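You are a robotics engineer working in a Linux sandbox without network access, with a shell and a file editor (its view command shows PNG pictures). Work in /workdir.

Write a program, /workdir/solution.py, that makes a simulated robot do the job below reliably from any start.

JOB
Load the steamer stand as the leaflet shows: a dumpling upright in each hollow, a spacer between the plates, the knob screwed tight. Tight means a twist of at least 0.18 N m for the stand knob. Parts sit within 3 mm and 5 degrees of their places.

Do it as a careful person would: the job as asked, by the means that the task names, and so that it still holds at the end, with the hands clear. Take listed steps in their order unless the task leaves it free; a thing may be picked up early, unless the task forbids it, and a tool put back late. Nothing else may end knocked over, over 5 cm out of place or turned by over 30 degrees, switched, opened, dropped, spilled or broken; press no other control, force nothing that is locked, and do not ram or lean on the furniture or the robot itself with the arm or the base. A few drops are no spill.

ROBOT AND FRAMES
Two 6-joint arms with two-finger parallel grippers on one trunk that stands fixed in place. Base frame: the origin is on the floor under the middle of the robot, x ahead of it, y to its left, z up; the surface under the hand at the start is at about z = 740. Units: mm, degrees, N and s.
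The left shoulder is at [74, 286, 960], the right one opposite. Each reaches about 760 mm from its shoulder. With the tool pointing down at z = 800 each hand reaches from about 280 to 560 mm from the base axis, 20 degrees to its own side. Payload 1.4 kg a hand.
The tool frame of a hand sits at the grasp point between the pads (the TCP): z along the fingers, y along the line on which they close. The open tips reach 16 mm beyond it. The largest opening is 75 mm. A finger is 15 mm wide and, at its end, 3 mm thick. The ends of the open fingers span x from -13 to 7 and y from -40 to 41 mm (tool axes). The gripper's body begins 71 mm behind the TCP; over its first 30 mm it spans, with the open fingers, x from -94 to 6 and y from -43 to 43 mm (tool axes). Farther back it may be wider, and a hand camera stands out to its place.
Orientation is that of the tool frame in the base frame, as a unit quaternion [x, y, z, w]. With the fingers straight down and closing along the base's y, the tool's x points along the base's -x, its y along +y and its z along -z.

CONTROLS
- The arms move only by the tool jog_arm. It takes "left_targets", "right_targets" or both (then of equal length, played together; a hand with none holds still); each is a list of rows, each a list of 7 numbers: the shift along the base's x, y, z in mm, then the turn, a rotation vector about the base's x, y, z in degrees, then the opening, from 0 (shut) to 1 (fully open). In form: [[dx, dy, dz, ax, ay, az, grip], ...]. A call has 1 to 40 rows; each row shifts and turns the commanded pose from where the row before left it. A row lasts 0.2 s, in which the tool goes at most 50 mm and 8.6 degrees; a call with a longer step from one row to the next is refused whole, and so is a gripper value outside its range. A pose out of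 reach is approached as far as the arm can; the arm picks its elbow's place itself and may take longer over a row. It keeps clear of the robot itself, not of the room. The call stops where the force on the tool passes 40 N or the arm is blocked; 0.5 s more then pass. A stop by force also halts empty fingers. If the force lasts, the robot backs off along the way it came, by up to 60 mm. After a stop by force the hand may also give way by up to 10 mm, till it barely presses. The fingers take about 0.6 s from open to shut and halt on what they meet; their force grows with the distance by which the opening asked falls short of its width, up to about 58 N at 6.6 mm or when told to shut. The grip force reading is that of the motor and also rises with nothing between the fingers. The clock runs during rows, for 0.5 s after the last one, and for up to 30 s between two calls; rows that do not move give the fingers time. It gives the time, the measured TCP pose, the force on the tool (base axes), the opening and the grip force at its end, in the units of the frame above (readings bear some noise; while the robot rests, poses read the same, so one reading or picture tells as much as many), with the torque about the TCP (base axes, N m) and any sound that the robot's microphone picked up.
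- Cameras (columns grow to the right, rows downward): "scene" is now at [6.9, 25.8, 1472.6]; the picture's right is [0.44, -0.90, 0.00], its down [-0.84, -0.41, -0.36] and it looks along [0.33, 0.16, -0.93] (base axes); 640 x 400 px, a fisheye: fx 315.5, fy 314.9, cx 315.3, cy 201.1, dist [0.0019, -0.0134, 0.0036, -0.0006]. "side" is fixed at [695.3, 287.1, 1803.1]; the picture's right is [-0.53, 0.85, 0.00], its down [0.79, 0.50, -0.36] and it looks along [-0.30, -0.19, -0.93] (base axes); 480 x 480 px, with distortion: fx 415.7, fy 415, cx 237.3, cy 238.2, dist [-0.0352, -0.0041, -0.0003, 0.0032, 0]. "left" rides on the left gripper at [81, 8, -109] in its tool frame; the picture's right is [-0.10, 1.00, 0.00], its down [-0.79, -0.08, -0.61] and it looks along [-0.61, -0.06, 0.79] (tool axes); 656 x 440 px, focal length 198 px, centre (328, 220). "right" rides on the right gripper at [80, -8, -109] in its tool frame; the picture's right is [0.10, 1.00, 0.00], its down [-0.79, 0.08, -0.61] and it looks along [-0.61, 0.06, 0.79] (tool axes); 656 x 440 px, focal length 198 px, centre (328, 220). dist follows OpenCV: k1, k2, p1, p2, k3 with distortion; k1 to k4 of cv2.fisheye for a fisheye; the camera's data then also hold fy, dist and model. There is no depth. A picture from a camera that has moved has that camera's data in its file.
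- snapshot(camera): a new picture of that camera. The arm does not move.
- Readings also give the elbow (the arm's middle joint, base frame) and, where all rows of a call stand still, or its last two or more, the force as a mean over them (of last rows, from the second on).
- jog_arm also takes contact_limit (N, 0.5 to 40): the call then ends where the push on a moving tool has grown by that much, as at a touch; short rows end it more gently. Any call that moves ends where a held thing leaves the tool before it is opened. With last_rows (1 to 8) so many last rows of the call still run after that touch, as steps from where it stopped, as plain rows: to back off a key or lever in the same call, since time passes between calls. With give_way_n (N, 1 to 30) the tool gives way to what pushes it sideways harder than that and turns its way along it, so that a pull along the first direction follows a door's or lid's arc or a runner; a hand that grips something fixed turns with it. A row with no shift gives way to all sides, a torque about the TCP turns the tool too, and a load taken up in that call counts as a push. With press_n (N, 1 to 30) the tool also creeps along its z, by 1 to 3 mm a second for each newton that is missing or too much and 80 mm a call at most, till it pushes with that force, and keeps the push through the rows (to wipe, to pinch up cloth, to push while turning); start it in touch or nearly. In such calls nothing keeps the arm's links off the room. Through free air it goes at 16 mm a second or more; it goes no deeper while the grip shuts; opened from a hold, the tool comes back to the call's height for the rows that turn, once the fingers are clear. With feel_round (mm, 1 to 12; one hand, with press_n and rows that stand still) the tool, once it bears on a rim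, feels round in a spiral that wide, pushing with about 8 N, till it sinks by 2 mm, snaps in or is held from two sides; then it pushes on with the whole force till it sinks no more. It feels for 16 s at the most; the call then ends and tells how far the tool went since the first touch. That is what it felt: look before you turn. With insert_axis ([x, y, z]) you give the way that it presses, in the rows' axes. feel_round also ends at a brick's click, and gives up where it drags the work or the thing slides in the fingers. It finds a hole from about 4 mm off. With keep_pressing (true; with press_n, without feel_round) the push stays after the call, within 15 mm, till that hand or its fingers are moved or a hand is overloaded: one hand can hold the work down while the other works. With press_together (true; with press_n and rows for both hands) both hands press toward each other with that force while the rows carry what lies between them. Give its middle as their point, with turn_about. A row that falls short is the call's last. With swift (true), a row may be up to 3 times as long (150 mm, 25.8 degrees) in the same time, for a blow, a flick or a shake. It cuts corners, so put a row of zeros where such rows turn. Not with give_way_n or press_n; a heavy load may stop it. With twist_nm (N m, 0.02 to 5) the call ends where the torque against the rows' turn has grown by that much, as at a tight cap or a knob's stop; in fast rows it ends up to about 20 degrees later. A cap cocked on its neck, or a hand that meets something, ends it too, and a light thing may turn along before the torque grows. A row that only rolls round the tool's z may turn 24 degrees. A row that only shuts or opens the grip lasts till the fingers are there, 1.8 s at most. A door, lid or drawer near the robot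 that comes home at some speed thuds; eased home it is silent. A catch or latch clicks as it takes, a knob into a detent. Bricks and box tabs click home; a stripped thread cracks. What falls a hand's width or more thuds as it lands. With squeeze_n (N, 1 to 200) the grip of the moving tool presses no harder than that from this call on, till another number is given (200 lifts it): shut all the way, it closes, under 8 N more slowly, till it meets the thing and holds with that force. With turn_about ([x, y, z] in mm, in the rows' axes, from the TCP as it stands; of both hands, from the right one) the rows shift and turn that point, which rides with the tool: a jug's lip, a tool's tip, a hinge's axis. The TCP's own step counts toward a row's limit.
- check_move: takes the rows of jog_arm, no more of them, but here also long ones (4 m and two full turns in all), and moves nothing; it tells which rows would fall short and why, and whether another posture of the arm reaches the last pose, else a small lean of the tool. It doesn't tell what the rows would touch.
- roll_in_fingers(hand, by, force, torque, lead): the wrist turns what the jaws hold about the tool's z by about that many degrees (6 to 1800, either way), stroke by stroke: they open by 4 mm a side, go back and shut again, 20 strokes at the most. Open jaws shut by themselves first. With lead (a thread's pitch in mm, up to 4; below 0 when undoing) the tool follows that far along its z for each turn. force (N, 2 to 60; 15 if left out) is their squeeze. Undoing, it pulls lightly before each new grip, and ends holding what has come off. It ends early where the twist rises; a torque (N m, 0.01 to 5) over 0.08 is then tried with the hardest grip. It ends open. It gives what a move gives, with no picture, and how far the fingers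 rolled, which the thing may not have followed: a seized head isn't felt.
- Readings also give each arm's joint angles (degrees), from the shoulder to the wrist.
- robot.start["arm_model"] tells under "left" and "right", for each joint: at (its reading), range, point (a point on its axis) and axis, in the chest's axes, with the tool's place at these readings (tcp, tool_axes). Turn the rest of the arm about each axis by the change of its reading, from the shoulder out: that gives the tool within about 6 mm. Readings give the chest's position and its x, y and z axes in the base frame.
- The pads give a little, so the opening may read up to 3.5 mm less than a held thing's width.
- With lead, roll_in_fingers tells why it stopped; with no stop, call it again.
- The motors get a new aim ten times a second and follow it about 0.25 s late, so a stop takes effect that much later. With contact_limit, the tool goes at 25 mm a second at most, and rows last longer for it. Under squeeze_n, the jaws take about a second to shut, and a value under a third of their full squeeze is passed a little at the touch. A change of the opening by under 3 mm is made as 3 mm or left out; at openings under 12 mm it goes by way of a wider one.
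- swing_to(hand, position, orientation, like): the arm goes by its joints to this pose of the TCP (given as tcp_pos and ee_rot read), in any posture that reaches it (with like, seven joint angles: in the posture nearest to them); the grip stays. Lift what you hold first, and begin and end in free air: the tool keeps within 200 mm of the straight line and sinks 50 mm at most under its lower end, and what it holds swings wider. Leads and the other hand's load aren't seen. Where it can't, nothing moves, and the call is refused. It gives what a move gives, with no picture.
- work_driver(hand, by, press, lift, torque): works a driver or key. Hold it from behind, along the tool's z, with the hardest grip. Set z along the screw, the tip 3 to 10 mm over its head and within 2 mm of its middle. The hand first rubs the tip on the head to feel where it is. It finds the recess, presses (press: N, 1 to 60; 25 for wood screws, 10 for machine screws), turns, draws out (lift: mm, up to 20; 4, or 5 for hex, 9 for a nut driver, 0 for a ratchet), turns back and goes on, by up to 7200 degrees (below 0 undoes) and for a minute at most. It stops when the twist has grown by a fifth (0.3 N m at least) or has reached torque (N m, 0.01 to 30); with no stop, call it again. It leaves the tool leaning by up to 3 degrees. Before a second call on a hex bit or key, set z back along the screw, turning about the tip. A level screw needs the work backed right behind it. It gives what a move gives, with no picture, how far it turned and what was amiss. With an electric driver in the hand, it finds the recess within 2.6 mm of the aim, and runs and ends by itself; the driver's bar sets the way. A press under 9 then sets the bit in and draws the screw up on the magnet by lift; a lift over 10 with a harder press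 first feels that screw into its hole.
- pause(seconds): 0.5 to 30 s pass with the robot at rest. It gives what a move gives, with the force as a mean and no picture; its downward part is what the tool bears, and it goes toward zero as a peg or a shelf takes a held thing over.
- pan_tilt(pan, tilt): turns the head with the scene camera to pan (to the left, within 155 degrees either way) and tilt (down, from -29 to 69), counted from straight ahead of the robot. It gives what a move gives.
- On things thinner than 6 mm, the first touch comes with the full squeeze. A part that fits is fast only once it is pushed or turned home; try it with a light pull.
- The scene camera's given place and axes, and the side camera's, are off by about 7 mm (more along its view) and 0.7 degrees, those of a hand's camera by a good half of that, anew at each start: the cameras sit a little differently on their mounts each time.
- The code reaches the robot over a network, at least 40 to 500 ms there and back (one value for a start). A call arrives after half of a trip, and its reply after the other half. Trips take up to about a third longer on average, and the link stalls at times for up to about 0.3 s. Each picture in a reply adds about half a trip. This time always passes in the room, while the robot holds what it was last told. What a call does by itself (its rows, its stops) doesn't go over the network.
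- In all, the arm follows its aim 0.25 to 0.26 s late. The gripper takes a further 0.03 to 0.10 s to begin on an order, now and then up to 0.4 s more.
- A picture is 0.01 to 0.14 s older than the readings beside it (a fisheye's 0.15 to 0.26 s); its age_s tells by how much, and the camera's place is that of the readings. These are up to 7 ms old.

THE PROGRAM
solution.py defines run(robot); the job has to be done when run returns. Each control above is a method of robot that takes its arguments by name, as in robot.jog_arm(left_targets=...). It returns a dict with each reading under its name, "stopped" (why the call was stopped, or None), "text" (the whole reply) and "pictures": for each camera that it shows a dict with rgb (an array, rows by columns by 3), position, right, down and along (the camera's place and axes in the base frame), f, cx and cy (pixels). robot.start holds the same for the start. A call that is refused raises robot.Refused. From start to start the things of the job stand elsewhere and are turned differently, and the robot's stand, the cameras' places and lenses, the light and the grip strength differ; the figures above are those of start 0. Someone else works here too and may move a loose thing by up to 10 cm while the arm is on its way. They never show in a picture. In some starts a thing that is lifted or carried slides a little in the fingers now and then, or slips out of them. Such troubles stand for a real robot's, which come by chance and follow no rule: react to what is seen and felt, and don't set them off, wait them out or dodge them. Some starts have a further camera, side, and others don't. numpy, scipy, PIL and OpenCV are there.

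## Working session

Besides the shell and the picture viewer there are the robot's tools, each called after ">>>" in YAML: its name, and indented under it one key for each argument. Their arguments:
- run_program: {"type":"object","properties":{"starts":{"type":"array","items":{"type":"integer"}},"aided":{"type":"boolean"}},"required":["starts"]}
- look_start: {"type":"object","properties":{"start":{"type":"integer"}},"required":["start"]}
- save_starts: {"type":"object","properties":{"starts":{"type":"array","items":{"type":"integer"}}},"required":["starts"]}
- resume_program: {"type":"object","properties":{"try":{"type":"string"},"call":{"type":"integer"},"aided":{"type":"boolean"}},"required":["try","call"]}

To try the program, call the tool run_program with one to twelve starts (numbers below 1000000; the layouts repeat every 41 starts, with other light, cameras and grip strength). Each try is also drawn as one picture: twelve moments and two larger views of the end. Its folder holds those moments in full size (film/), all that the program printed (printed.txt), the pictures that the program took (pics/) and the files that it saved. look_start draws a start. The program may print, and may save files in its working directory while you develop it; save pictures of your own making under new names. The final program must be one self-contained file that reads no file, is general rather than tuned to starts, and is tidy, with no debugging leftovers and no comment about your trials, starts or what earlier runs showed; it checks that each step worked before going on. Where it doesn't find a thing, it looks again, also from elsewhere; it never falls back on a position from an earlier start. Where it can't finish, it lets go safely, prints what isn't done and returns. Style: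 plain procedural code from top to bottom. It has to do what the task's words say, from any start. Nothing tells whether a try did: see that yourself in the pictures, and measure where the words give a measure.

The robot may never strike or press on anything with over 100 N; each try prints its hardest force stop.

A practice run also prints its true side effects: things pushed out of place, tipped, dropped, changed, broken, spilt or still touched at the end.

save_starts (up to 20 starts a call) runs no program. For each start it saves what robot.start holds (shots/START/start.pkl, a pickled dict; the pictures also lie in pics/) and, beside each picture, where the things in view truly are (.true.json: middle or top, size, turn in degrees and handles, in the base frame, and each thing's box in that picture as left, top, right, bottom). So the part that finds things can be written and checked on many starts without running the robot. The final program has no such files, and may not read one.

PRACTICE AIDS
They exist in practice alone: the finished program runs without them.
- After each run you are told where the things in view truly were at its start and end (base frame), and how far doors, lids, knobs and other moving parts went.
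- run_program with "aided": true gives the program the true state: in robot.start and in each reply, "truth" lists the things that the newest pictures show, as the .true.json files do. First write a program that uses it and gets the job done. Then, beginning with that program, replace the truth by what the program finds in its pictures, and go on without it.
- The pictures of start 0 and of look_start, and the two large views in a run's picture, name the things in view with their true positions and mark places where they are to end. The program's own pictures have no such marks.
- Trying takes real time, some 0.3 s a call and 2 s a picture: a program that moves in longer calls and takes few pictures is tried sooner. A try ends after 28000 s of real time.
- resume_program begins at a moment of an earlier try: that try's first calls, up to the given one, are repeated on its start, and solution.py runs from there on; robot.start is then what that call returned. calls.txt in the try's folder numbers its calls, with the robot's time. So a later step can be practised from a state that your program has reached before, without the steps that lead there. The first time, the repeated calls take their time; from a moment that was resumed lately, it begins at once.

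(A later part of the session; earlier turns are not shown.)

```bash
cd /workdir; cat src/p2_motion.py src/dev.py
```

```text
# ---------------------------------------------------------------- moving

JAW_SPAN = 75.0
WEIGHT = {"stand": 0.33, "plate": 0.22, "spacer": 0.06, "knob": 0.02, "dumpling": 0.03}
PARKED = np.array([-60.0, -15, 100, 65, 90, 0])


def new_arm(name, start):
    side = 1 if name == "left" else -1
    model = start["arm_model"][name]
    low, high = np.array(model["range"], float)[JOINTS].T
    arm = Record(name=name, side=side, low=low, high=high, errors=ERRORS[:, 0].copy(),
                 foot=np.array([60.0, 300.0 * side, 960.0]), drift=np.zeros(3), way=np.zeros(6),
                 q=None, opening=JAW_SPAN, shut=False, squeeze=200, load=None, bears=0.0, view=None,
                 trailing=TRAILING[:, 0].T.copy(), trailing_doubt=TRAILING[:, 1].T[:, :, None] ** 2 * np.eye(5))
    read_arm(arm, start)
    arm.aim = arm.q.copy()
    picture = start["pictures"][name]
    place, axes, _ = forward(arm, arm.q)
    arm.lens = axes.T @ (np.array(picture["position"]) - place)
    arm.lens_axes = axes.T @ camera_axes(picture)
    return arm


def read_arm(arm, reply):
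    axes = Rotation.from_quat(reply[arm.name + "_ee_rot"]).as_matrix()
    q = inverse(arm, np.array(reply[arm.name + "_tcp_pos"]), axes)
    if arm.q is not None:
        arm.way = np.clip(arm.way + (q - arm.q) / 0.15 * (abs(q - arm.q) > 0.12), -1, 1)
    arm.q = q
    arm.width, arm.pinch = reply[arm.name + "_width"], reply[arm.name + "_finger_force"]
    arm.force = np.array(reply[arm.name + "_contact_force"])
    arm.torque = np.array(reply[arm.name + "_torque"])


def tool_pose(arm):
    return true_pose(arm, arm.q, arm.way)


def send(arm, aims, **options):
    """Play a list of commanded joint angles as rows of jog_arm. Returns the last reply."""
    for first in range(0, len(aims), 40):
        chain = np.vstack([arm.aim, aims[first:first + 40]])
        places, axes, _ = forward(arm, chain)
        turns = turn_of(axes[1:] @ axes[:-1].transpose(0, 2, 1))
        rows = np.c_[np.diff(places, axis=0), turns, np.full(len(turns), arm.opening / JAW_SPAN)]
        try:
            reply = W.robot.jog_arm(**{arm.name + "_targets": rows.tolist()}, **options)
        except W.robot.Refused as refusal:
            raise Trouble(f"a move of the {arm.name} arm was refused: {refusal}")
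        arm.aim = chain[-1]
        for each in W.arms.values():
            read_arm(each, reply)
        if reply["stopped"] or "out of reach" in reply["text"]:
            arm.aim = arm.q.copy()
            if not reply["stopped"]:  # rows count from the commanded pose, so that has to be known again
                with suppress(W.robot.Refused):
                    W.robot.swing_to(hand=arm.name, position=reply[arm.name + "_tcp_pos"],
                                     orientation=reply[arm.name + "_ee_rot"], like=np.insert(arm.q, 2, 0).tolist())
            raise Trouble(f"the {arm.name} arm stopped short: {reply['stopped'] or 'out of reach'}")
    return reply


def trailing_terms(arm, q, way):
    own, borne = gravity_torques(arm, q)
    return np.stack([way + 0 * own, way * abs(own + borne), 1 + 0 * own, own, borne], -1)


def trailing(arm, q, way):
    """How far the command has to lead the joints while they move this way (-1 to 1)."""
    return (trailing_terms(arm, q, way) * arm.trailing).sum(-1)


def learn_trailing(arm, way):
    """Refine the model of the joints that have just moved (way is 0 for the others)."""
    terms = trailing_terms(arm, arm.q, way)
    for n in np.flatnonzero(way):
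        gain = arm.trailing_doubt[n] @ terms[n]
        spread = gain @ terms[n] + 0.04
        surprise = arm.aim[n] - arm.q[n] - terms[n] @ arm.trailing[n]
        arm.trailing[n] += gain / spread * np.clip(surprise, -2 * spread ** 0.5, 2 * spread ** 0.5)
        arm.trailing_doubt[n] -= np.outer(gain, gain) / spread
        arm.trailing_doubt[n, 2, 2] += 0.0005


def follow(arm, path, pace=1.0, free=True):
    """Go along a dense path of motor angles, leading each joint by its friction."""
    path = np.vstack([arm.q, path])
    places, axes, _ = forward(arm, path)
    effort = np.maximum.reduce([length(np.diff(places, axis=0)) / 36,
                                length(turn_of(axes[1:] @ axes[:-1].transpose(0, 2, 1))) / 5.5,
                                abs(np.diff(path, axis=0)).max(1) / 9])
    progress = np.r_[0, np.cumsum(effort / pace + 1e-6)]
    count = int(np.ceil(1.2 * progress[-1])) + 1
    eased = progress[-1] * np.interp(np.arange(1, count + 1) / count, [0, 0.1, 0.8, 1], [0, 0.06, 0.88, 1])
    goals = np.stack([np.interp(eased, progress, joint) for joint in path.T], 1)
    steps = np.diff(np.vstack([arm.q, goals]), axis=0)
    middle = trailing(arm, arm.q, 0)
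    way = np.clip((arm.aim - arm.q - middle) / (trailing(arm, arm.q, 1) - middle), -1, 1)
    ways = []
    for step in steps:
        way = np.clip(way + step / 0.08, -1, 1)
        ways.append(way)
    aims = np.clip(goals + trailing(arm, goals, np.array(ways)), arm.low + 0.3, arm.high - 0.3)
    reply = send(arm, within_row_limits(arm, np.vstack([aims, aims[-1]])))
    if free:
        learn_trailing(arm, way * (way * steps[-3:].sum(0) > 0.7) * (abs(way) == 1))
    return reply


def within_row_limits(arm, aims):
    """Split the steps that are too long for one row."""
    chain = np.vstack([arm.aim, aims])
    places, axes, _ = forward(arm, chain)
    parts = np.maximum(length(np.diff(places, axis=0)) / 46, length(turn_of(axes[1:] @ axes[:-1].transpose(0, 2, 1))) / 8)
    return np.vstack([np.linspace(a, b, int(n) + 2)[1:] for a, b, n in zip(chain, chain[1:], parts)])


def straight_line(start, goal, count):
    """Poses from one (place, axes) to another, the first left out."""
    share = np.arange(1, count + 1)[:, None] / count
    return start[0] + share * (goal[0] - start[0]), turn(share * turn_of(goal[1] @ start[1].T)) @ start[1]


def through(arm, places, axes):
    """Motor angles along a row of poses, with the gears' play on the side that each joint moves to."""
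    plain = motor_angles(arm, places, axes)
    if spare_angle(arm, plain[-1]) < 0 or spare_angle(arm, plain).min() < min(spare_angle(arm, arm.q) - 1, 0):
        raise NoWay(f"the {arm.name} arm cannot reach {np.round(places[-1])}")
    way, last, path = arm.way, motor_angles(arm, *tool_pose(arm)), []
    for q in plain:
        way = np.clip(way + (q - last) / 0.15, -1, 1)
        path.append(q - arm.errors[3] * way)
        last = q


def glide(arm, place, axes=None, pace=0.4, free=True):
    """Move the tool in a straight line."""
    now = tool_pose(arm)
    goal = (place, now[1] if axes is None else axes)
    count = int(max(length(place - now[0]) / 3, length(turn_of(goal[1] @ now[1].T)))) + 1
    return follow(arm, through(arm, *straight_line(now, goal, count)), pace, free)


def come_down(arm, place, axes, within, point):
    """Lower a point of the tool to where a pose puts it, within so many mm sideways and in height.

    The joints stick and slip. So the tool also pitches a little on its way, which keeps them all
    moving, and a miss is mended by a fresh approach rather than by a nudge.
    """
    outward, target = toward(bearing(place - arm.foot)), place + axes @ point
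    pitched = turn(np.outer([3, -3, 1.5, -1.5, 0], np.cross(UP, outward))) @ axes
    starts = motor_angles(arm, target + 14 * UP - pitched @ point, pitched)
    run_up = abs(starts - motor_angles(arm, place, axes))[:, 1:4].min(1) + 100 * np.minimum(spare_angle(arm, starts) - 1.5, 0)
    start, lead = pitched[np.argmax(run_up)], 0.8 * UP + 0.5 * outward
    for attempt in range(5):
        glide(arm, target + lead + 14 * UP - start @ point, start)
        glide(arm, place + lead, axes, 0.2)
        now, now_axes = tool_pose(arm)
        miss = target - now - now_axes @ point
        note("down", miss, arm.force)
        if length(miss[:2]) < within[0] + 0.15 * attempt and abs(miss[2]) < within[1] + 0.15 * attempt:
            return
        lead += np.clip(0.6 * miss, -2, 2)
    raise Trouble(f"the {arm.name} hand keeps missing its aim")


def touch_down(arm, place, axes):
    """Lower a held part till it rests on what is under it."""
    for depth in (1, 3, 5):
        glide(arm, place - depth * UP, axes, 0.1, False)
        note("touch", miss_of(arm, place, axes), arm.force)
        if tool_pose(arm)[0][2] < place[2] + 1.2:
            return
    if tool_pose(arm)[0][2] > place[2] + 3.5:
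        raise Trouble(f"the {arm.load.kind} does not go all the way down")


def jaws(arm, opening, squeeze=None):
    """Bring the jaws to a width, pressing no harder than a squeeze in N."""
    options = {} if squeeze in (None, arm.squeeze) else {"squeeze_n": squeeze}
    send(arm, [np.clip(arm.q + trailing(arm, arm.q, 0), arm.low + 0.3, arm.high - 0.3)])
    arm.opening, arm.shut, arm.squeeze = opening, squeeze is not None, options.get("squeeze_n", arm.squeeze)
    for rows in (5 if arm.shut else 1, 1, 1, 1):
        before = arm.width
        with suppress(Trouble):  # dough that gives way counts as having left the fingers
            send(arm, [arm.aim] * rows, **options)
        if abs(arm.width - opening) < 1.5 or abs(arm.width - before) < 0.4:
            break
        options = {}


# ---- development only
import pickle as _pk, time as _tm, traceback as _tb
np.set_printoptions(precision=2, suppress=True, linewidth=170)
CALLS = []; VIEWS = []
class Proxy:
    def __init__(s, robot):
        s.r = robot; s.start = robot.start; s.Refused = robot.Refused; s.truth = []; s.n = 0; s.base = 0; s.shots = 0; s.time = 0; s.last = robot.start
        CALLS.append(('start', {}, robot.start))
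    def __getattr__(s, name):
        def call(**kw):
            s.n += 1
            try: r = getattr(s.r, name)(**kw)
            except s.Refused as e:
                CALLS.append((name, {**kw, 'why': str(e)}, 'refused')); print('   [%d] refused %s' % (s.n, e)); raise
            s.time = r.get('time', s.time); s.last = r
            if name == 'snapshot': s.truth = r.get('truth') or []
            for p in (r.get('pictures') or {}).values(): p['shot'] = s.shots; s.shots += 1
            rr = dict(r)
            if rr.get('pictures'):
                rr['pictures'] = {c: {**p, 'rgb': None} for c, p in rr['pictures'].items()}
            CALLS.append((name, kw, rr))
            extra = [l for l in r['text'].split('\n') if not l.startswith(('left_', 'right_', 'chest', 'head', 'time', 'taken', 'left joints', 'right joints'))]
            if extra: print('   [%d] %s' % (s.n, ' / '.join(extra)[:400]))
            return r
        return call
def tag(view, name):
    VIEWS.append(dict(tag=name, call=W.robot.n, camera=view.camera, place=view.place, axes=view.axes, focal=view.focal, centre=view.centre,
        lens={k: v for k, v in view.lens.items() if k != 'rgb'}, shot=view.lens['shot'],
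        tool=view_tool_pose(W.arms[view.camera], view) if view.camera in HANDS else None, width=getattr(view, 'width', None)))
    return view
LOG = []; _print = print
def say(*a):
    LOG.append(' '.join(['[%d %.0fs]' % (W.robot.n + W.robot.base, W.robot.time)] + [str(x) for x in a]))
def print(*a):
    say('PRINT', *a); _print(LOG[-1].replace('PRINT ','')[:120]) if not a[0].startswith('   [') else 0
NAMES = {'stand': 'steamer stand', 'plate': 'steamer plate', 'spacer': 'brass spacer', 'knob': 'stand knob', 'dumpling': 'rice dumpling'}
def vs_truth(thing):
    """true base minus believed base, true tilt and yaw"""
    T = [t for t in W.robot.truth if t['name'] == NAMES[thing.kind]]
    if not T: return 'T none'
    D = [np.array(t['centre']) - (20 if thing.kind == 'dumpling' else HEIGHT[thing.kind] / 2) * thing.axes[:, 2] - thing.place for t in T]
    n = np.argmin(length(np.array(D)))
    return 'T %s tilt %s' % (np.round(D[n], 1), T[n].get('tilt'))
def truth(name):
    return [np.array(t['centre']) for t in W.robot.start.get('truth', []) if t['name'] == name]
def dev_run(robot, body):
    t = _tm.time(); c = _tm.process_time()
    try: body(Proxy(robot))
    except Exception: LOG.append(_tb.format_exc()); _print(_tb.format_exc()[-500:])
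    finally:
        if type(robot).__name__ != 'Replay':
            _pk.dump(CALLS, open('calls.pkl', 'wb')); _pk.dump(VIEWS, open('views.pkl', 'wb'))
            open('log.txt', 'w').write('\n'.join(LOG) + '\n')
        _print('real %.0f cpu %.0f' % (_tm.time() - t, _tm.process_time() - c))
_look = look
def look(arm):
    import inspect
    return tag(_look(arm), inspect.stack()[1].function)
note = say
def miss_of(arm, place, axes):
    p, a = tool_pose(arm); return np.r_[p - place, turn_of(a @ axes.T)]
class _P(_pk.Pickler):
    def persistent_id(s, o): return 'R' if o is Record else None
    def reducer_override(s, o):
        if isinstance(o, Record): return (Record, (), vars(o))
        return NotImplemented
class _U(_pk.Unpickler):
    def persistent_load(s, i): return Record
def checkpoint():
    if type(W.robot.r).__name__ == 'Replay': return
    d = {k: v for k, v in vars(W).items() if k != 'robot'}; d['map_looks'] = d['map_looks'].astype(np.uint8)
    keep = {n: a.view for n, a in W.arms.items()}
    for a in W.arms.values(): a.view = a.view and Record(camera=a.name, rgb=np.zeros((440, 656, 3), np.uint8)[..., :0], lens={}, focal=a.view.focal, centre=a.view.centre)
    with open('state_%02d_%d.pkl' % (len(stack()), W.robot.n + W.robot.base), 'wb') as f: _P(f, 4).dump(d)
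    for n, a in W.arms.items(): a.view = keep[n]
    say('== stack', len(stack()))
def load_state(robot, path):
    vars(W).update(_U(open(path, 'rb')).load()); W.robot = robot; W.map_looks = W.map_looks.astype(np.float32)
    if robot is not None: robot.base = int(path.split('_')[-1][:-4])
    if not hasattr(W,'mirages'):
        W.mirages=[]
        for t in W.things: t.sure=True; t.tilt=None
        for a in W.arms.values(): a.pinch=0; a.shut=False
    for n,a in W.arms.items():
        if not hasattr(a,'bears'):
            a.bears=0.0; W.sightings[n]=[(q,w,gravity_torques(a,q)[0],p,x) for q,w,p,x in W.sightings[n]]
_head_view = head_view
def head_view(*a): return tag(_head_view(*a), 'head')
_wake = wake
def wake(robot): _wake(robot)
_run = run
```

```bash
cd /workdir; cat src/p5_plan.py
```

```text
# ---------------------------------------------------------------- keeping clear

def hand_points(arm, width):
    """Points on the gripper's surface, about a centimetre apart, in the tool's axes."""
    points = []
    for corners in hand_blocks(arm.side, width):
        sizes = [length(corners[1, 1] - corners[1, 0]), length(corners[1, 3] - corners[1, 0]), length(corners[1, 0] - corners[0, 0])]
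        shares = np.stack(np.meshgrid(*(np.linspace(0, 1, int(size / 11) + 2) for size in sizes)), -1).reshape(-1, 3)
        u, v, w = shares[(abs(shares - 0.5) == 0.5).any(1)].T[..., None]
        lower, upper = (c[0] + u * (c[1] - c[0]) + v * (c[3] - c[0]) for c in corners)
        points.append(lower + w * (upper - lower))
    return np.vstack(points)


def gaps_at(points, solids, floor):
    """Distances of points from these solids and the fixtures; the table and the plates count only where floor is set."""
    gaps = np.where(floor, np.minimum(points[..., 2] - TABLE, NEAR), NEAR)
    for distances, bottom, top in W.walls:
        off = abs(points[..., 2] - (bottom + top) / 2) - (top - bottom) / 2
        near = off < NEAR
        gaps[near] = np.minimum(gaps[near], np.maximum(plan_value(distances, points[near]), off[near]))
    for solid in with_rod(solids):
        half = RADIUS[solid.kind] + NEAR + HEIGHT[solid.kind] * length(solid.axes[:2, 2])
        near = (points[..., 2] < solid.place[2] + HEIGHT[solid.kind] + NEAR) & (floor | (solid.kind != "plate"))
        near[near] = (abs(points[near][:, :2] - solid.place[:2]) < half).all(1)
        gaps[near] = np.minimum(gaps[near], surface_distance(solid, points[near]) - 1)
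    return gaps


def clearance(arm, places, axes, width, solids, load=None, close=False):
    """For each pose, the joints' spare angle and the least gap to anything. In close work the fingertips may touch down."""
    q = motor_angles(arm, places, axes)
    spare, gaps = spare_angle(arm, q), np.zeros(len(places))
    good = spare > 0
    if good.any():
        body = hand_points(arm, width)
        if load:
            body = np.vstack([body, on_thing(load, surface_points(load.kind, 8 + int(RADIUS[load.kind] / 2)))])
        points = places[good, None] + body @ axes[good].transpose(0, 2, 1)
        gaps[good] = gaps_at(points, solids, np.broadcast_to(~(close & (body[:, 2] > -2)), points.shape[:2])).min(1)
        elbow, pitch, wrist = forward(arm, q[good] + arm.errors[0])[2]
        links = np.stack([elbow, (elbow + pitch) / 2, (elbow + 3 * pitch) / 4, pitch, wrist, 1.4 * wrist - 0.4 * pitch], 1)
        room = gaps_at(links[:, 1:] - 25 * UP, solids, np.ones((good.sum(), 5), bool)).min(1)
        gaps[good] = np.minimum(gaps[good], np.where(room < NEAR - 1, room - 20, NEAR))
    return spare, gaps


def obstacles(but=None):
    held = [arm.load.thing for arm in W.arms.values() if arm.load]
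    return [thing for thing in W.things if thing is not but and all(thing is not other for other in held)]


# ---------------------------------------------------------------- finding a way

def as_node(arm, place, axes):
    """A pose as bearing and distance from the arm's foot, height, heading counted from that bearing, and tilt."""
    way, heading = bearing(place - arm.foot), bearing(axes[:, 1]) - 90
    tilt = np.degrees(np.arctan2(axes[:, 2] @ toward(heading), -axes[2, 2]))
    return np.array([way, length((place - arm.foot)[:2]), place[2], wrap(heading - way), tilt])


def node_poses(arm, nodes):
    places = arm.foot * [1, 1, 0] + nodes[:, 1:2] * toward(nodes[:, 0]) + nodes[:, 2:3] * UP
    return places, attitude(nodes[:, 0] + nodes[:, 3], nodes[:, 4])


def find_way(arm, start, goal, margin):
    """A short chain of nodes that keeps a margin (less near its ends), with the gaps along it; or None."""
    scale, solids = np.array([7, 1, 1, 1.8, 2.5]), obstacles()

    def measure(nodes):
        return clearance(arm, *node_poses(arm, nodes), max(arm.opening, arm.width), solids, arm.load)

    ends = np.array([start, goal])
    end_spare, end_gaps = measure(ends)

    def check(nodes):
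        spare, gaps = measure(nodes)
        away = length((nodes[:, None] - ends) * scale)
        return (spare > min(2, end_spare.min() - 0.5)) & (gaps > np.minimum(margin, (end_gaps - 3 + 0.2 * away).min(1))), gaps

    low, high = ends.min(0), ends.max(0)
    scattered = W.random.uniform(np.minimum(low - [20, 0, 0, 25, 0], [999, 290, 999, 0, 99]),
                                 np.maximum(high + [20, 0, 0, 25, 0], [-999, 420, 1040, 0, -99]), (110, 5))
    beside = [end + [way, out, up, 0, 0] for end in ends for up in (25, 70, 130) for way, out in [(0, 0), (0, -60), (0, -130), (9, 0), (-9, 0)]]
    nodes = np.vstack([beside, scattered])
    nodes = np.vstack([ends, nodes[check(nodes)[0]]])
    costs, known = length((nodes[:, None] - nodes) * scale) + 25, {}
    for _ in range(250):
        total, before = dijkstra(costs, indices=0, return_predecessors=True)
        if not np.isfinite(total[1]):
            return None
        chain = [1]
        while chain[0]:
            chain.insert(0, before[chain[0]])
        for a, b in zip(chain, chain[1:]):
            if (a, b) not in known:
                line = np.linspace(nodes[a], nodes[b], int(costs[a, b] / 11))[1:]
                good, gaps = check(line)
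                known[a, b] = line, gaps
                if not good.all():
                    costs[a, b] = costs[b, a] = 0
                    break
        else:
            return [np.concatenate(part) for part in zip(*(known[edge] for edge in zip(chain, chain[1:])))]
    return None


def travel(arm, place, axes):
    """Go to a pose round everything, slowly where there is little room."""
    now = tool_pose(arm)
    start, goal = as_node(arm, *now), as_node(arm, place, axes)
    for margin in (26, 26, 16, 9):
        way = find_way(arm, start, goal, margin)
        if way is not None:
            break
    else:
        raise NoWay(f"no way for the {arm.name} arm to {np.round(place)}")
    nodes, gaps = way
    places, level = node_poses(arm, nodes)
    rolls = turn_of(np.array([now[1], axes]) @ node_poses(arm, np.array([start, goal]))[1].transpose(0, 2, 1))
    share = np.arange(1, len(nodes) + 1)[:, None] / len(nodes)
    pace = np.clip(minimum_filter1d(gaps, 5) / 40, 0.25, 1.0)
    follow(arm, through(arm, places, turn((1 - share) * rolls[0] + share * rolls[1]) @ level), pace)


def parked(arm):
    return abs(arm.q - PARKED).max() < 4


def park(arm):
    if not parked(arm):
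        travel(arm, *true_pose(arm, PARKED))


def make_room_for(arm):
    for other in W.arms.values():
        if other is not arm:
            park(other)


def views_of(target):
    """Pictures of a place from one side after another, as steep as the empty hands can take them."""
    tilts, ups, backs = np.array([(tilt, up, back) for tilt in (0, 15, 30, 45) for up in (55, 95) for back in (0, 45, 90)], float).T
    for arm in sorted(W.arms.values(), key=lambda arm: length(target - arm.foot)):
        for heading in bearing(target - arm.foot) + np.array([0, 80, -80]):
            places, axes = target + ups[:, None] * UP - backs[:, None] * toward(heading), attitude(heading, tilts)
            spare, gaps = clearance(arm, places, axes, 50, obstacles())
            good = np.flatnonzero((spare > 3) & (gaps > 14))
            if len(good) and not arm.load:
                make_room_for(arm)
                jaws(arm, 50)
                with suppress(NoWay):
                    travel(arm, places[good[0]], axes[good[0]])
                    yield look(arm)


# ---------------------------------------------------------------- choosing a hold

# How each part is held: the fingertips' height above its base, its width there, how much wider the
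# jaws open, their squeeze in N, the tilts of the tool that may be used (the best first), and the
# cost of each step down that list.
HOLDS = {
    "stand": Record(tips=140, width=8, slack=28, squeeze=30, tilts=(20, 30, 40, 48), reluctance=0.5),
    "plate": Record(tips=15.5, width=24, slack=14, squeeze=40, tilts=(-13, -20, 0, 15, 30, 42), reluctance=0.4),
    "spacer": Record(tips=8, width=22, slack=14, squeeze=20, tilts=(0, -13, 15, 30, 42, 50, 54, 57, 59), reluctance=0.4),
    "knob": Record(tips=14, width=30, slack=14, squeeze=40, tilts=(0, 8, 15, 30, 42, 50, 55, 59), reluctance=0.4),
    "dumpling": Record(tips=7, width=38, slack=12, squeeze=3, tilts=(0, 12, -12, 24, 35, 45), reluctance=0.9)}
FINGERTIPS = np.array([[-8.0, 0, 16], [7, 0, 16]])
HEADINGS = np.arange(-180, 180, 10.0)
HOVER = 45.0


def ideal_load(kind, tilt):
    """Where an upright part sits in the tool's axes when it is taken at this tilt, with the camera off the table."""
    axes = attitude(0, tilt)
    anchor = np.array([0.5 + 6.5 * np.clip(tilt / 35, -1, 1), 0, 16])
    tips = HOLDS[kind].tips - 2.5 * (kind == "dumpling" and tilt > 30)
    height = max(tips - min((FINGERTIPS - anchor) @ axes[2]), 4.6 - ([100, 0, -108] - anchor) @ axes[2])
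    return new_thing(kind, anchor - height * axes[2], axes.T)


def fallen_load(thing, heading, tilt):
    """Where a fallen part sits in the tool's axes when it is taken by its waist."""
    axes = attitude(heading, tilt).T @ thing.axes
    load = new_thing(thing.kind, [0, 0, 11] - WAIST[thing.kind] * axes[:, 2], axes)
    load.tilt = tilt
    return load


def tilt_of(load):
    return np.degrees(np.arctan2(-load.axes[0, 2], -load.axes[2, 2]))


def pose_for(load, base, heading):
    """The tool's pose that has its load on base, for any array of headings; upright, unless the load has a set tilt."""
    level = attitude(0, tilt_of(load) if load.tilt is None else load.tilt)
    axes = about(2, heading) @ (upright(level @ load.axes[:, 2]) @ level if load.tilt is None else level)
    return base - axes @ load.place, axes


def off_the_deck(place, axes):
    """The pose, raised where the fingertips would touch a plate."""
    lowest = (place + FINGERTIPS @ axes.T)[:, 2].min()
    decks = [thing.place[2] + DECK for thing in obstacles() if thing.kind == "plate" and length((thing.place - place)[:2]) < 95]
    return place + max([deck + 2.5 - lowest for deck in decks] + [0]) * UP, axes


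def heading_costs(arm, load, base, rise, slack, solids, headings=HEADINGS):
    """How awkward each heading is for going straight down onto base from so high; inf where it won't do."""
    places, axes = pose_for(load, base, headings)
    spare, gaps = np.full(len(headings), np.inf), np.full(len(headings), np.inf)
    for up in (rise, 0):
        spare = np.minimum(spare, spare_angle(arm, motor_angles(arm, places + up * UP, axes)))
    for up in np.linspace(0, rise, int(rise / 30) + 2):
        good = (spare > 1.5) & (gaps > 3)
        if good.any():
            found = clearance(arm, places[good] + up * UP, axes[good], HOLDS[load.kind].width + slack, solids, close=True)[1]
            gaps[good] = np.minimum(gaps[good], found)
    costs = 25 / np.clip(spare, 1, 25) + 40 / np.clip(gaps, 1, 14) + abs(wrap(headings - bearing(base - arm.foot))) / 90
    return np.where((spare > 1.5) & (gaps > 3), costs, np.inf)
```

```bash
cd /workdir; cat src/p6_skills.py
```

```text
# ---------------------------------------------------------------- what is where

def in_tool(thing, tool):
    return new_thing(thing.kind, (thing.place - tool[0]) @ tool[1], tool[1].T @ thing.axes)


def in_room(load, tool):
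    return new_thing(load.kind, tool[0] + tool[1] @ load.place, tool[1] @ load.axes)


def yaw_of(thing):
    return bearing(thing.axes[:, 0])


def stack(kind=None):
    """The parts that are in their places, from the bottom up."""
    return sorted((thing for thing in W.things if thing.done and kind in (None, thing.kind)), key=lambda thing: thing.place[2])


def loose(kind):
    return [thing for thing in obstacles() if thing.kind == kind and not thing.done]


def lies_on(plate, kind, place):
    return plate.kind == "plate" and kind in FALLEN and length((plate.place - place)[:2]) < RADIUS["plate"]


def astray():
    """Loose parts that lie on a plate."""
    return [thing for thing in obstacles() if not thing.done and any(lies_on(other, thing.kind, thing.place) for other in obstacles())]


def seat():
    """Where the next part comes to rest on the rod."""
    return W.stand.place + UP * sum(HEIGHT[thing.kind] for thing in stack() if thing.kind in ("stand", "plate", "spacer"))


def rod_top():
    return W.stand.place + HEIGHT["rod"] * UP


def hollows():
    return on_thing(stack("plate")[-1], HOLLOWS)


def empty_hollows():
    return [n for n, base in enumerate(hollows()) if all(length(thing.place - base) > 10 for thing in stack("dumpling"))]


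def sits_right(dumpling, within=2.3):
    return lean_of(dumpling) < 20 and length(hollows() - dumpling.place).min() < within


def held_things(view):
    arm = W.arms.get(view.camera)
    return [in_room(arm.load, view.tool)] if arm and arm.load else []


def in_the_way(view, kind, place, but=None):
    """What may hide a part at a place or blur its outline; of a plate that it lies on, only the hub."""
    level = support_height(kind, place)
    others = [other for other in with_rod(obstacles(but)) if other.place[2] + HEIGHT[other.kind] > level]
    return [new_thing("spacer", other.place + 4 * UP) if lies_on(other, kind, place) else other for other in others] + held_things(view)


def lose(thing):
    """Forget a part that is not where it was thought to be; it will be searched for."""
    W.things.remove(thing)
    W.lost_at = thing.place


def spot(view, thing):
    """Refine where a loose thing is and which way up. Says whether the picture shows that."""
    others = in_the_way(view, thing.kind, waist_of(thing), thing)
    on_steel = thing.kind == "dumpling" and any(lies_on(other, thing.kind, thing.place) for other in obstacles())
    found, seen, fits = fit_outline(view, thing, SLIDING, others)
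    good = seen > 0.3 and fits > 0.6 and not on_steel
    found, score = found if good else thing, 0
    if thing.kind == "plate" and good:
        found, score = fit_holes(view, found, SLIDING_AND_SPINNING, others)
        found, good = new_thing("plate", at_height(found.place, thing.place[2]), about(2, yaw_of(found))), score >= 8
    elif thing.kind == "dumpling":
        pleated, score = fit_pleats(view, found, square(6 if good else 9), others)
        found, good = (pleated, True) if score > PLEATED else (found, good and thing.sure and length(found.place - thing.place) < 5)
    elif thing.kind in FALLEN:
        good = good and thing.sure
    if not good and thing.kind in FALLEN:
        found = identify(view, thing.kind, waist_of(found), others)
        good = found is not None
    note("spot", thing.kind, good, good and (found.place, found.place - thing.place, round(lean_of(found))), "%.2f %.2f %.2f" % (seen, fits, score), "doubt %.2f" % view.doubt, vs_truth(found or thing))
    if good:
        thing.place, thing.axes, thing.sure = found.place, found.axes, True
    return good


def spot_or_lose(view, thing):
    """Spot a part, from other sides if something is there that this picture does not show well. Says whether it did."""
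    if spot(view, thing):
        return True
    pixels = project(view, waist_of(thing) + square(4, 2)[None])
    if thing.kind in FALLEN and sample((view.grades["table"] + view.grades["leaf"]).astype(np.float32), pixels, 0).mean() < 0.6:
        if any(spot(other, thing) for other in views_of(waist_of(thing))):
            return False
    lose(thing)
    W.mirages.append(thing)
    raise Trouble(f"the {thing.kind} is not where it was")


def spot_stand(view):
    """Refine where the stand is, by its top plate once it has one. Says whether that worked."""
    before, top = W.stand.place, (stack("plate") or [W.stand])[-1]
    above = [thing for thing in stack() if thing.place[2] >= top.place[2]]
    if top is W.stand:
        found, seen, fits = fit_outline(view, top, SLIDING, obstacles(top) + held_things(view))
        good = seen > 0.45 and fits > 0.55
        found = found if length(found.place - before) > 2.5 else top
        note("stand", found.place - before, "%.2f %.2f" % (seen, fits), "doubt %.2f" % view.doubt, vs_truth(found))
    else:
        others = above[1:] + [new_thing("rod", before)] + held_things(view)
        found, holes = fit_holes(view, top, SLIDING_AND_SPINNING, others)
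        good = holes >= 7
        if not good:
            found, holes = fit_holes(view, top, SLIDING_AND_SPINNING, others, 22)
            good = holes >= 10
        note("stack", found.place - top.place, "%.1f" % (yaw_of(found) - yaw_of(top)), holes, "doubt %.2f" % view.doubt, vs_truth(found))
    if good and (view.doubt < 1.2 or length(found.place - top.place) > 6):
        spin = about(2, yaw_of(found) - yaw_of(top))
        for thing in above:
            thing.place, thing.axes = before + spin @ (thing.place - before), spin @ thing.axes
        for thing in stack():
            thing.place = thing.place + (found.place - before) * [1, 1, 0]
    return good


def still_holds(arm):
    return -(13 if arm.load.kind == "dumpling" else 4.5) < arm.width - HOLDS[arm.load.kind].width < 3


def fit_held_plate(view, plate):
    """Fit the holes of a plate that may have slid, tipped or turned in the fingers."""
    changes = [np.r_[-down * UP, tip * view.tool[1][:, 1]] for down in (0, 4, 8) for tip in (0, 4, -4)]
    guesses = [moved(plate, change, view.tool[0]) for change in changes]
    return max((fit_holes(view, guess, 5 * np.eye(6), yaws=np.arange(-18, 19.0)) for guess in guesses), key=lambda fit: fit[1])


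def check_load(arm, view, standing=False):
    """Measure how the part sits in the fingers: where it stands as they shut, or later how far it has slid down."""
    load, held = arm.load, in_room(arm.load, view.tool)
    if not still_holds(arm):
        raise Trouble(f"the {load.kind} has left the fingers")
    across = view.tool[1][:, 1]
    along = np.cross(across, UP) if standing else UP
    if load.kind == "plate":
        found, holes = fit_held_plate(view, held)
        good = holes >= 8
        note("holes", holes)
    elif load.kind == "dumpling":
        reach = np.arange(-5, 5.1, 0.5) if standing else np.arange(-15, 5, 0.5)
        shifts = np.array([far * along + aside * across for far in reach for aside in np.arange(-1.5, 2, 0.5)])
        found, score = fit_pleats(view, held, shifts, squash=np.eye(3) - (1 - arm.width / 37) * np.outer(across, across))
        good = score > PLEATED
        note("pleats %.2f" % score)
    else:
        found, seen, fits = fit_outline(view, held, np.c_[[30 * along, 5 * across], np.zeros((2, 3))])
        good = seen > 0.15 and fits > 0.5
        note("outline %.2f %.2f" % (seen, fits))
    note("in hand", load.kind, good, (found.place - held.place) @ np.array([along, across]).T, turn_of(found.axes @ held.axes.T), arm.width, arm.pinch, vs_truth(held))
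    if load.kind == "plate" and not good:
        raise Trouble("the plate has shifted in the fingers")
    shown = unit(held.place - view.place)[2] < -0.35 if standing else abs(found.place - held.place)[2] > 2
    if good and (shown or load.kind == "plate"):
        found = in_tool(found, view.tool)
        load.place, load.axes = found.place, found.axes


# ---------------------------------------------------------------- taking and putting

def hover_over(arm, thing, load, heading):
    """Go over a part and look at it. Says whether it stands as the plan took it to."""
    make_room_for(arm)
    jaws(arm, HOLDS[thing.kind].width + HOLDS[thing.kind].slack)
    place, axes = pose_for(load, thing.place, heading)
    travel(arm, place + HOVER * UP, axes)
    before = new_thing(thing.kind, thing.place, thing.axes)
    if not spot_or_lose(look(arm), thing):
        return False
    spin = wrap(yaw_of(thing) - yaw_of(before), 90) if thing.kind == "plate" else 0
    return length(thing.place - before.place) < 10 and thing.axes[:, 2] @ before.axes[:, 2] > 0.95 and abs(spin) < 4


def grip(arm, thing, load):
    """Shut the jaws on a part, which they centre between them."""
    jaws(arm, 0, HOLDS[thing.kind].squeeze)
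    view = look(arm)
    arm.load = in_tool(thing, view.tool)
    note("grip", arm.load.place - load.place, arm.width, arm.pinch)
    arm.load.place[1], arm.load.tilt, arm.load.thing = load.place[1], load.tilt, thing
    check_load(arm, view, standing=True)


def take(arm, thing, load, heading):
    place, axes = off_the_deck(*pose_for(load, thing.place, heading))
    come_down(arm, place, axes, (2.5, 2.2), load.place)
    grip(arm, thing, load)
    arm.bears = WEIGHT[thing.kind]
    glide(arm, place + HOVER * UP, axes, 0.3)
    check_load(arm, look(arm))


def let_go(arm, base):
    thing, hold, held = arm.load.thing, HOLDS[arm.load.kind], in_room(arm.load, tool_pose(arm))
    thing.place, thing.axes = base, about(2, yaw_of(held))
    if arm.load.tilt is not None:
        axes = about(2, bearing(held.axes[:, 2])) @ about(1, FALLEN[thing.kind][0]) if lean_of(held) > 55 else np.eye(3)
        thing.place, thing.axes, thing.sure = resting(thing.kind, waist_of(held), axes).place, axes, False
    arm.load, arm.bears = None, 0.0
    jaws(arm, hold.width + hold.slack / 2)
    return thing


def lift_clear(arm, least=HOVER):
    """Lift the hand by the least height and on till it and its load are clear; straight up, if the arm reaches."""
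    place, axes = tool_pose(arm)
    inward = -toward(bearing(place - arm.foot))
    places = np.array([place + up * UP + back * inward for back in (0, 25) for up in np.arange(least, 200, 10)])
    spare, gaps = clearance(arm, places, np.tile(axes, (len(places), 1, 1)), max(arm.opening, arm.width), obstacles(), arm.load)
    merits = np.where(spare > 0.5, np.minimum(gaps, 14) - length((places - place)[:, :2]), -99)
    glide(arm, places[np.argmax(merits.round(3))], axes, 0.3)


def put_down(arm, base, heading):
    """Put the part on the table or the leaf."""
    place, axes = pose_for(arm.load, base, heading)
    travel(arm, place + HOVER * UP, axes)
    check_load(arm, look(arm))
    glide(arm, *pose_for(arm.load, base + 8 * UP, heading))
    touch_down(arm, *pose_for(arm.load, base, heading))
    thing = let_go(arm, base)
    lift_clear(arm)
    spot_or_lose(look(arm), thing)


def look_at_stand(arm, place, axes):
    """Find the stand from beside a pose over it, where the load does not hide it."""
    target = on_thing(stack("plate")[-1], STEAM_HOLES) if stack("plate") else on_thing(W.stand, CLOUDS["stand"][:72:3])
    offsets = [[way, out, 0, 0, tilt] for way in range(-32, 33, 8) for out in (0, -70, 50) for tilt in (0, 15)]
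    places, attitudes = node_poses(arm, as_node(arm, place, axes) + offsets)
    spare, gaps = clearance(arm, places, attitudes, arm.width, obstacles(), arm.load)
    options = []
    for n in np.flatnonzero((spare > 3) & (gaps > 12)):
        view = Record(**{**vars(arm.view), "tool": (places[n], attitudes[n]), "width": arm.width})
        view.place, view.axes = lens_pose(arm, arm.errors, *view.tool)
        share = sample(in_sight(view, held_things(view)), project(view, target)[None], 0).mean()
        detour = length(places[n] - place) + length(places[n] - tool_pose(arm)[0])
        options.append((0.5 * detour + 3 * offsets[n][4] - 700 * min(share, 0.85), n))
    for _, n in sorted(options)[:10:3]:
        with suppress(NoWay):
            travel(arm, places[n], attitudes[n])
            view = look(arm)
            if arm.load:
                check_load(arm, view)
            if spot_stand(view):
                return
    W.stand_lost, W.lost_at = True, W.stand.place
    raise Trouble("the stand is not where it was")


def onto_rod(arm, heading):
    """Lower the held part over the rod's end; where it lands on that instead, try a little to each side."""
    def pose(up, aside=0):
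        return pose_for(arm.load, rod_top() + aside + up * UP, heading)

    look_at_stand(arm, *pose(22))
    travel(arm, *pose(22))
    check_load(arm, look(arm))
    for aside in np.vstack([np.zeros(3), 2.2 * toward(heading + np.array([0, 180, 90, 270]))]):
        come_down(arm, *pose(4, aside), (1.1, 3), arm.load.place)
        glide(arm, *pose(-11, aside), 0.1, False)
        view = look(arm)
        check_load(arm, view)
        depth = rod_top()[2] - in_room(arm.load, view.tool).place[2]
        note("entered %.1f" % depth, aside, miss_of(arm, *pose(-11, aside)), arm.force)
        if depth > 3.5:
            arm.load.place = arm.load.place - aside @ view.tool[1]
            return
    raise Trouble(f"the {arm.load.kind} keeps missing the rod")


def thread_on(arm, heading, yaw=None):
    """Lower a spacer, or a plate with its hollows turned to yaw, down the rod."""
    onto_rod(arm, heading)
    base = seat()
    if yaw is not None:
        heading += wrap(yaw - yaw_of(in_room(arm.load, pose_for(arm.load, base, heading))), 90)
    glide(arm, *pose_for(arm.load, base + 6 * UP, heading), 0.25, False)
    touch_down(arm, *pose_for(arm.load, base, heading))
    let_go(arm, base).done = True
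    leave_rod(arm)


def leave_rod(arm):
    lift_clear(arm, max(HOVER, rod_top()[2] + 20 - tool_pose(arm)[0][2]))
    if not spot_stand(look(arm)):
        look_at_stand(arm, *tool_pose(arm))


def nest(arm, number, heading):
    """Set a dumpling into a hollow of the top plate."""
    def pose(up):
        return off_the_deck(*pose_for(arm.load, hollows()[number] + up * UP, heading))

    travel(arm, *pose(HOVER))
    view = look(arm)
    check_load(arm, view)
    if not spot_stand(view):
        look_at_stand(arm, *pose(HOVER + 40))
        travel(arm, *pose(HOVER))
    come_down(arm, *pose(2.0), (1.4, 1.8), arm.load.place)
    dumpling = let_go(arm, hollows()[number])
    lift_clear(arm)
    view = look(arm)
    spot_stand(view)
    dumpling.place, dumpling.sure = hollows()[number], False
    spot_or_lose(view, dumpling)
    note("NESTED", dumpling.place - hollows()[number], vs_truth(dumpling))
    dumpling.done = sits_right(dumpling)
    if not dumpling.done:
        raise Trouble("the dumpling does not sit right in its hollow")


# ---------------------------------------------------------------- screwing

PITCH, THREAD_LENGTH, TIGHT = 1.25, 7.0, 0.38  # the twist read for tight leaves room for the joints' friction


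def stroke_range(arm, load):
    """The first and last heading of the longest clockwise stroke that the arm can give the knob."""
    headings = bearing(W.stand.place - arm.foot) + np.arange(120, -121, -5.0)
    solids = [thing for thing in obstacles() if thing.kind != "knob"]
    spare = spare_angle(arm, motor_angles(arm, *pose_for(load, seat(), headings)))
    good = (spare > 5) & np.isfinite(heading_costs(arm, load, seat(), 30, HOLDS["knob"].slack, solids, headings))
    runs = [run[good[run]] for run in np.split(np.arange(len(good)), np.flatnonzero(np.diff(good)) + 1)]
    run = max(runs, key=len)
    return (headings[run[0]], headings[run[-1]]) if len(run) else (0.0, 0.0)


def stroke(arm, first, last):
    """Turn the gripped knob, in ever smaller steps as it nears its seat. Says whether it is tight.

    The hand presses down meanwhile: only its friction on the table keeps the stand from turning along.
    """
    heading, twist = first, 0.0
    base = in_room(arm.load, tool_pose(arm)).place
    while heading > last and twist < TIGHT:
        arm.bears = -2.4 if twist > 0.13 or W.turned > 1500 else -0.8
        step = min(12 if twist > 0.13 else 28 if W.turned > 1500 else 80, heading - last)
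        heading, W.turned = heading - step, W.turned + step
        glide(arm, *pose_for(arm.load, at_height(W.stand.place, base[2]), heading), 1.2 if step > 30 else 0.7, False)
        twist = arm.torque[2]
        note("turn %d" % W.turned, in_room(arm.load, tool_pose(arm)).place - seat(), arm.force, arm.torque)
    arm.bears = 0.0
    glide(arm, *pose_for(arm.load, at_height(W.stand.place, base[2]), heading + 10 * twist), 0.7, False)
    return twist >= TIGHT


def screw_tight(arm, load):
    """Screw the knob down, stroke by stroke."""
    knob, (first, last) = stack("knob")[0], stroke_range(arm, load)

    def base():
        return seat() + max(THREAD_LENGTH - PITCH * W.turned / 360, 0) * UP

    while W.turned < 3600:
        if not arm.load:
            if not spot_stand(look(arm)):
                leave_rod(arm)
                travel(arm, *pose_for(load, base() + 30 * UP, first))
            glide(arm, *pose_for(load, base() + 2 * UP, first))
            knob.place = base()
            grip(arm, knob, load)
        tight = stroke(arm, first + wrap(bearing(tool_pose(arm)[1][:, 1]) - 90 - first), last)
        let_go(arm, base())
        jaws(arm, HOLDS["knob"].width + HOLDS["knob"].slack)
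        if tight:
            break
        headings = np.linspace(last, first - 8, 60)
        follow(arm, through(arm, *pose_for(load, base() + 2 * UP, headings)), 1.4)
    lift_clear(arm, 20)
    view = look(arm)
    spot_stand(view)
    found, seen, fits = fit_outline(view, new_thing("knob", seat()), SINKING)
    note("KNOB", found.place - seat(), "%.2f %.2f" % (seen, fits), W.turned, vs_truth(found))
    if not tight:
        raise Trouble("the knob turns without getting tight")
    if fits > 0.5 and found.place[2] > seat()[2] + 3.5:
        raise Trouble("the knob jams above the top plate")
    W.tight = True
```

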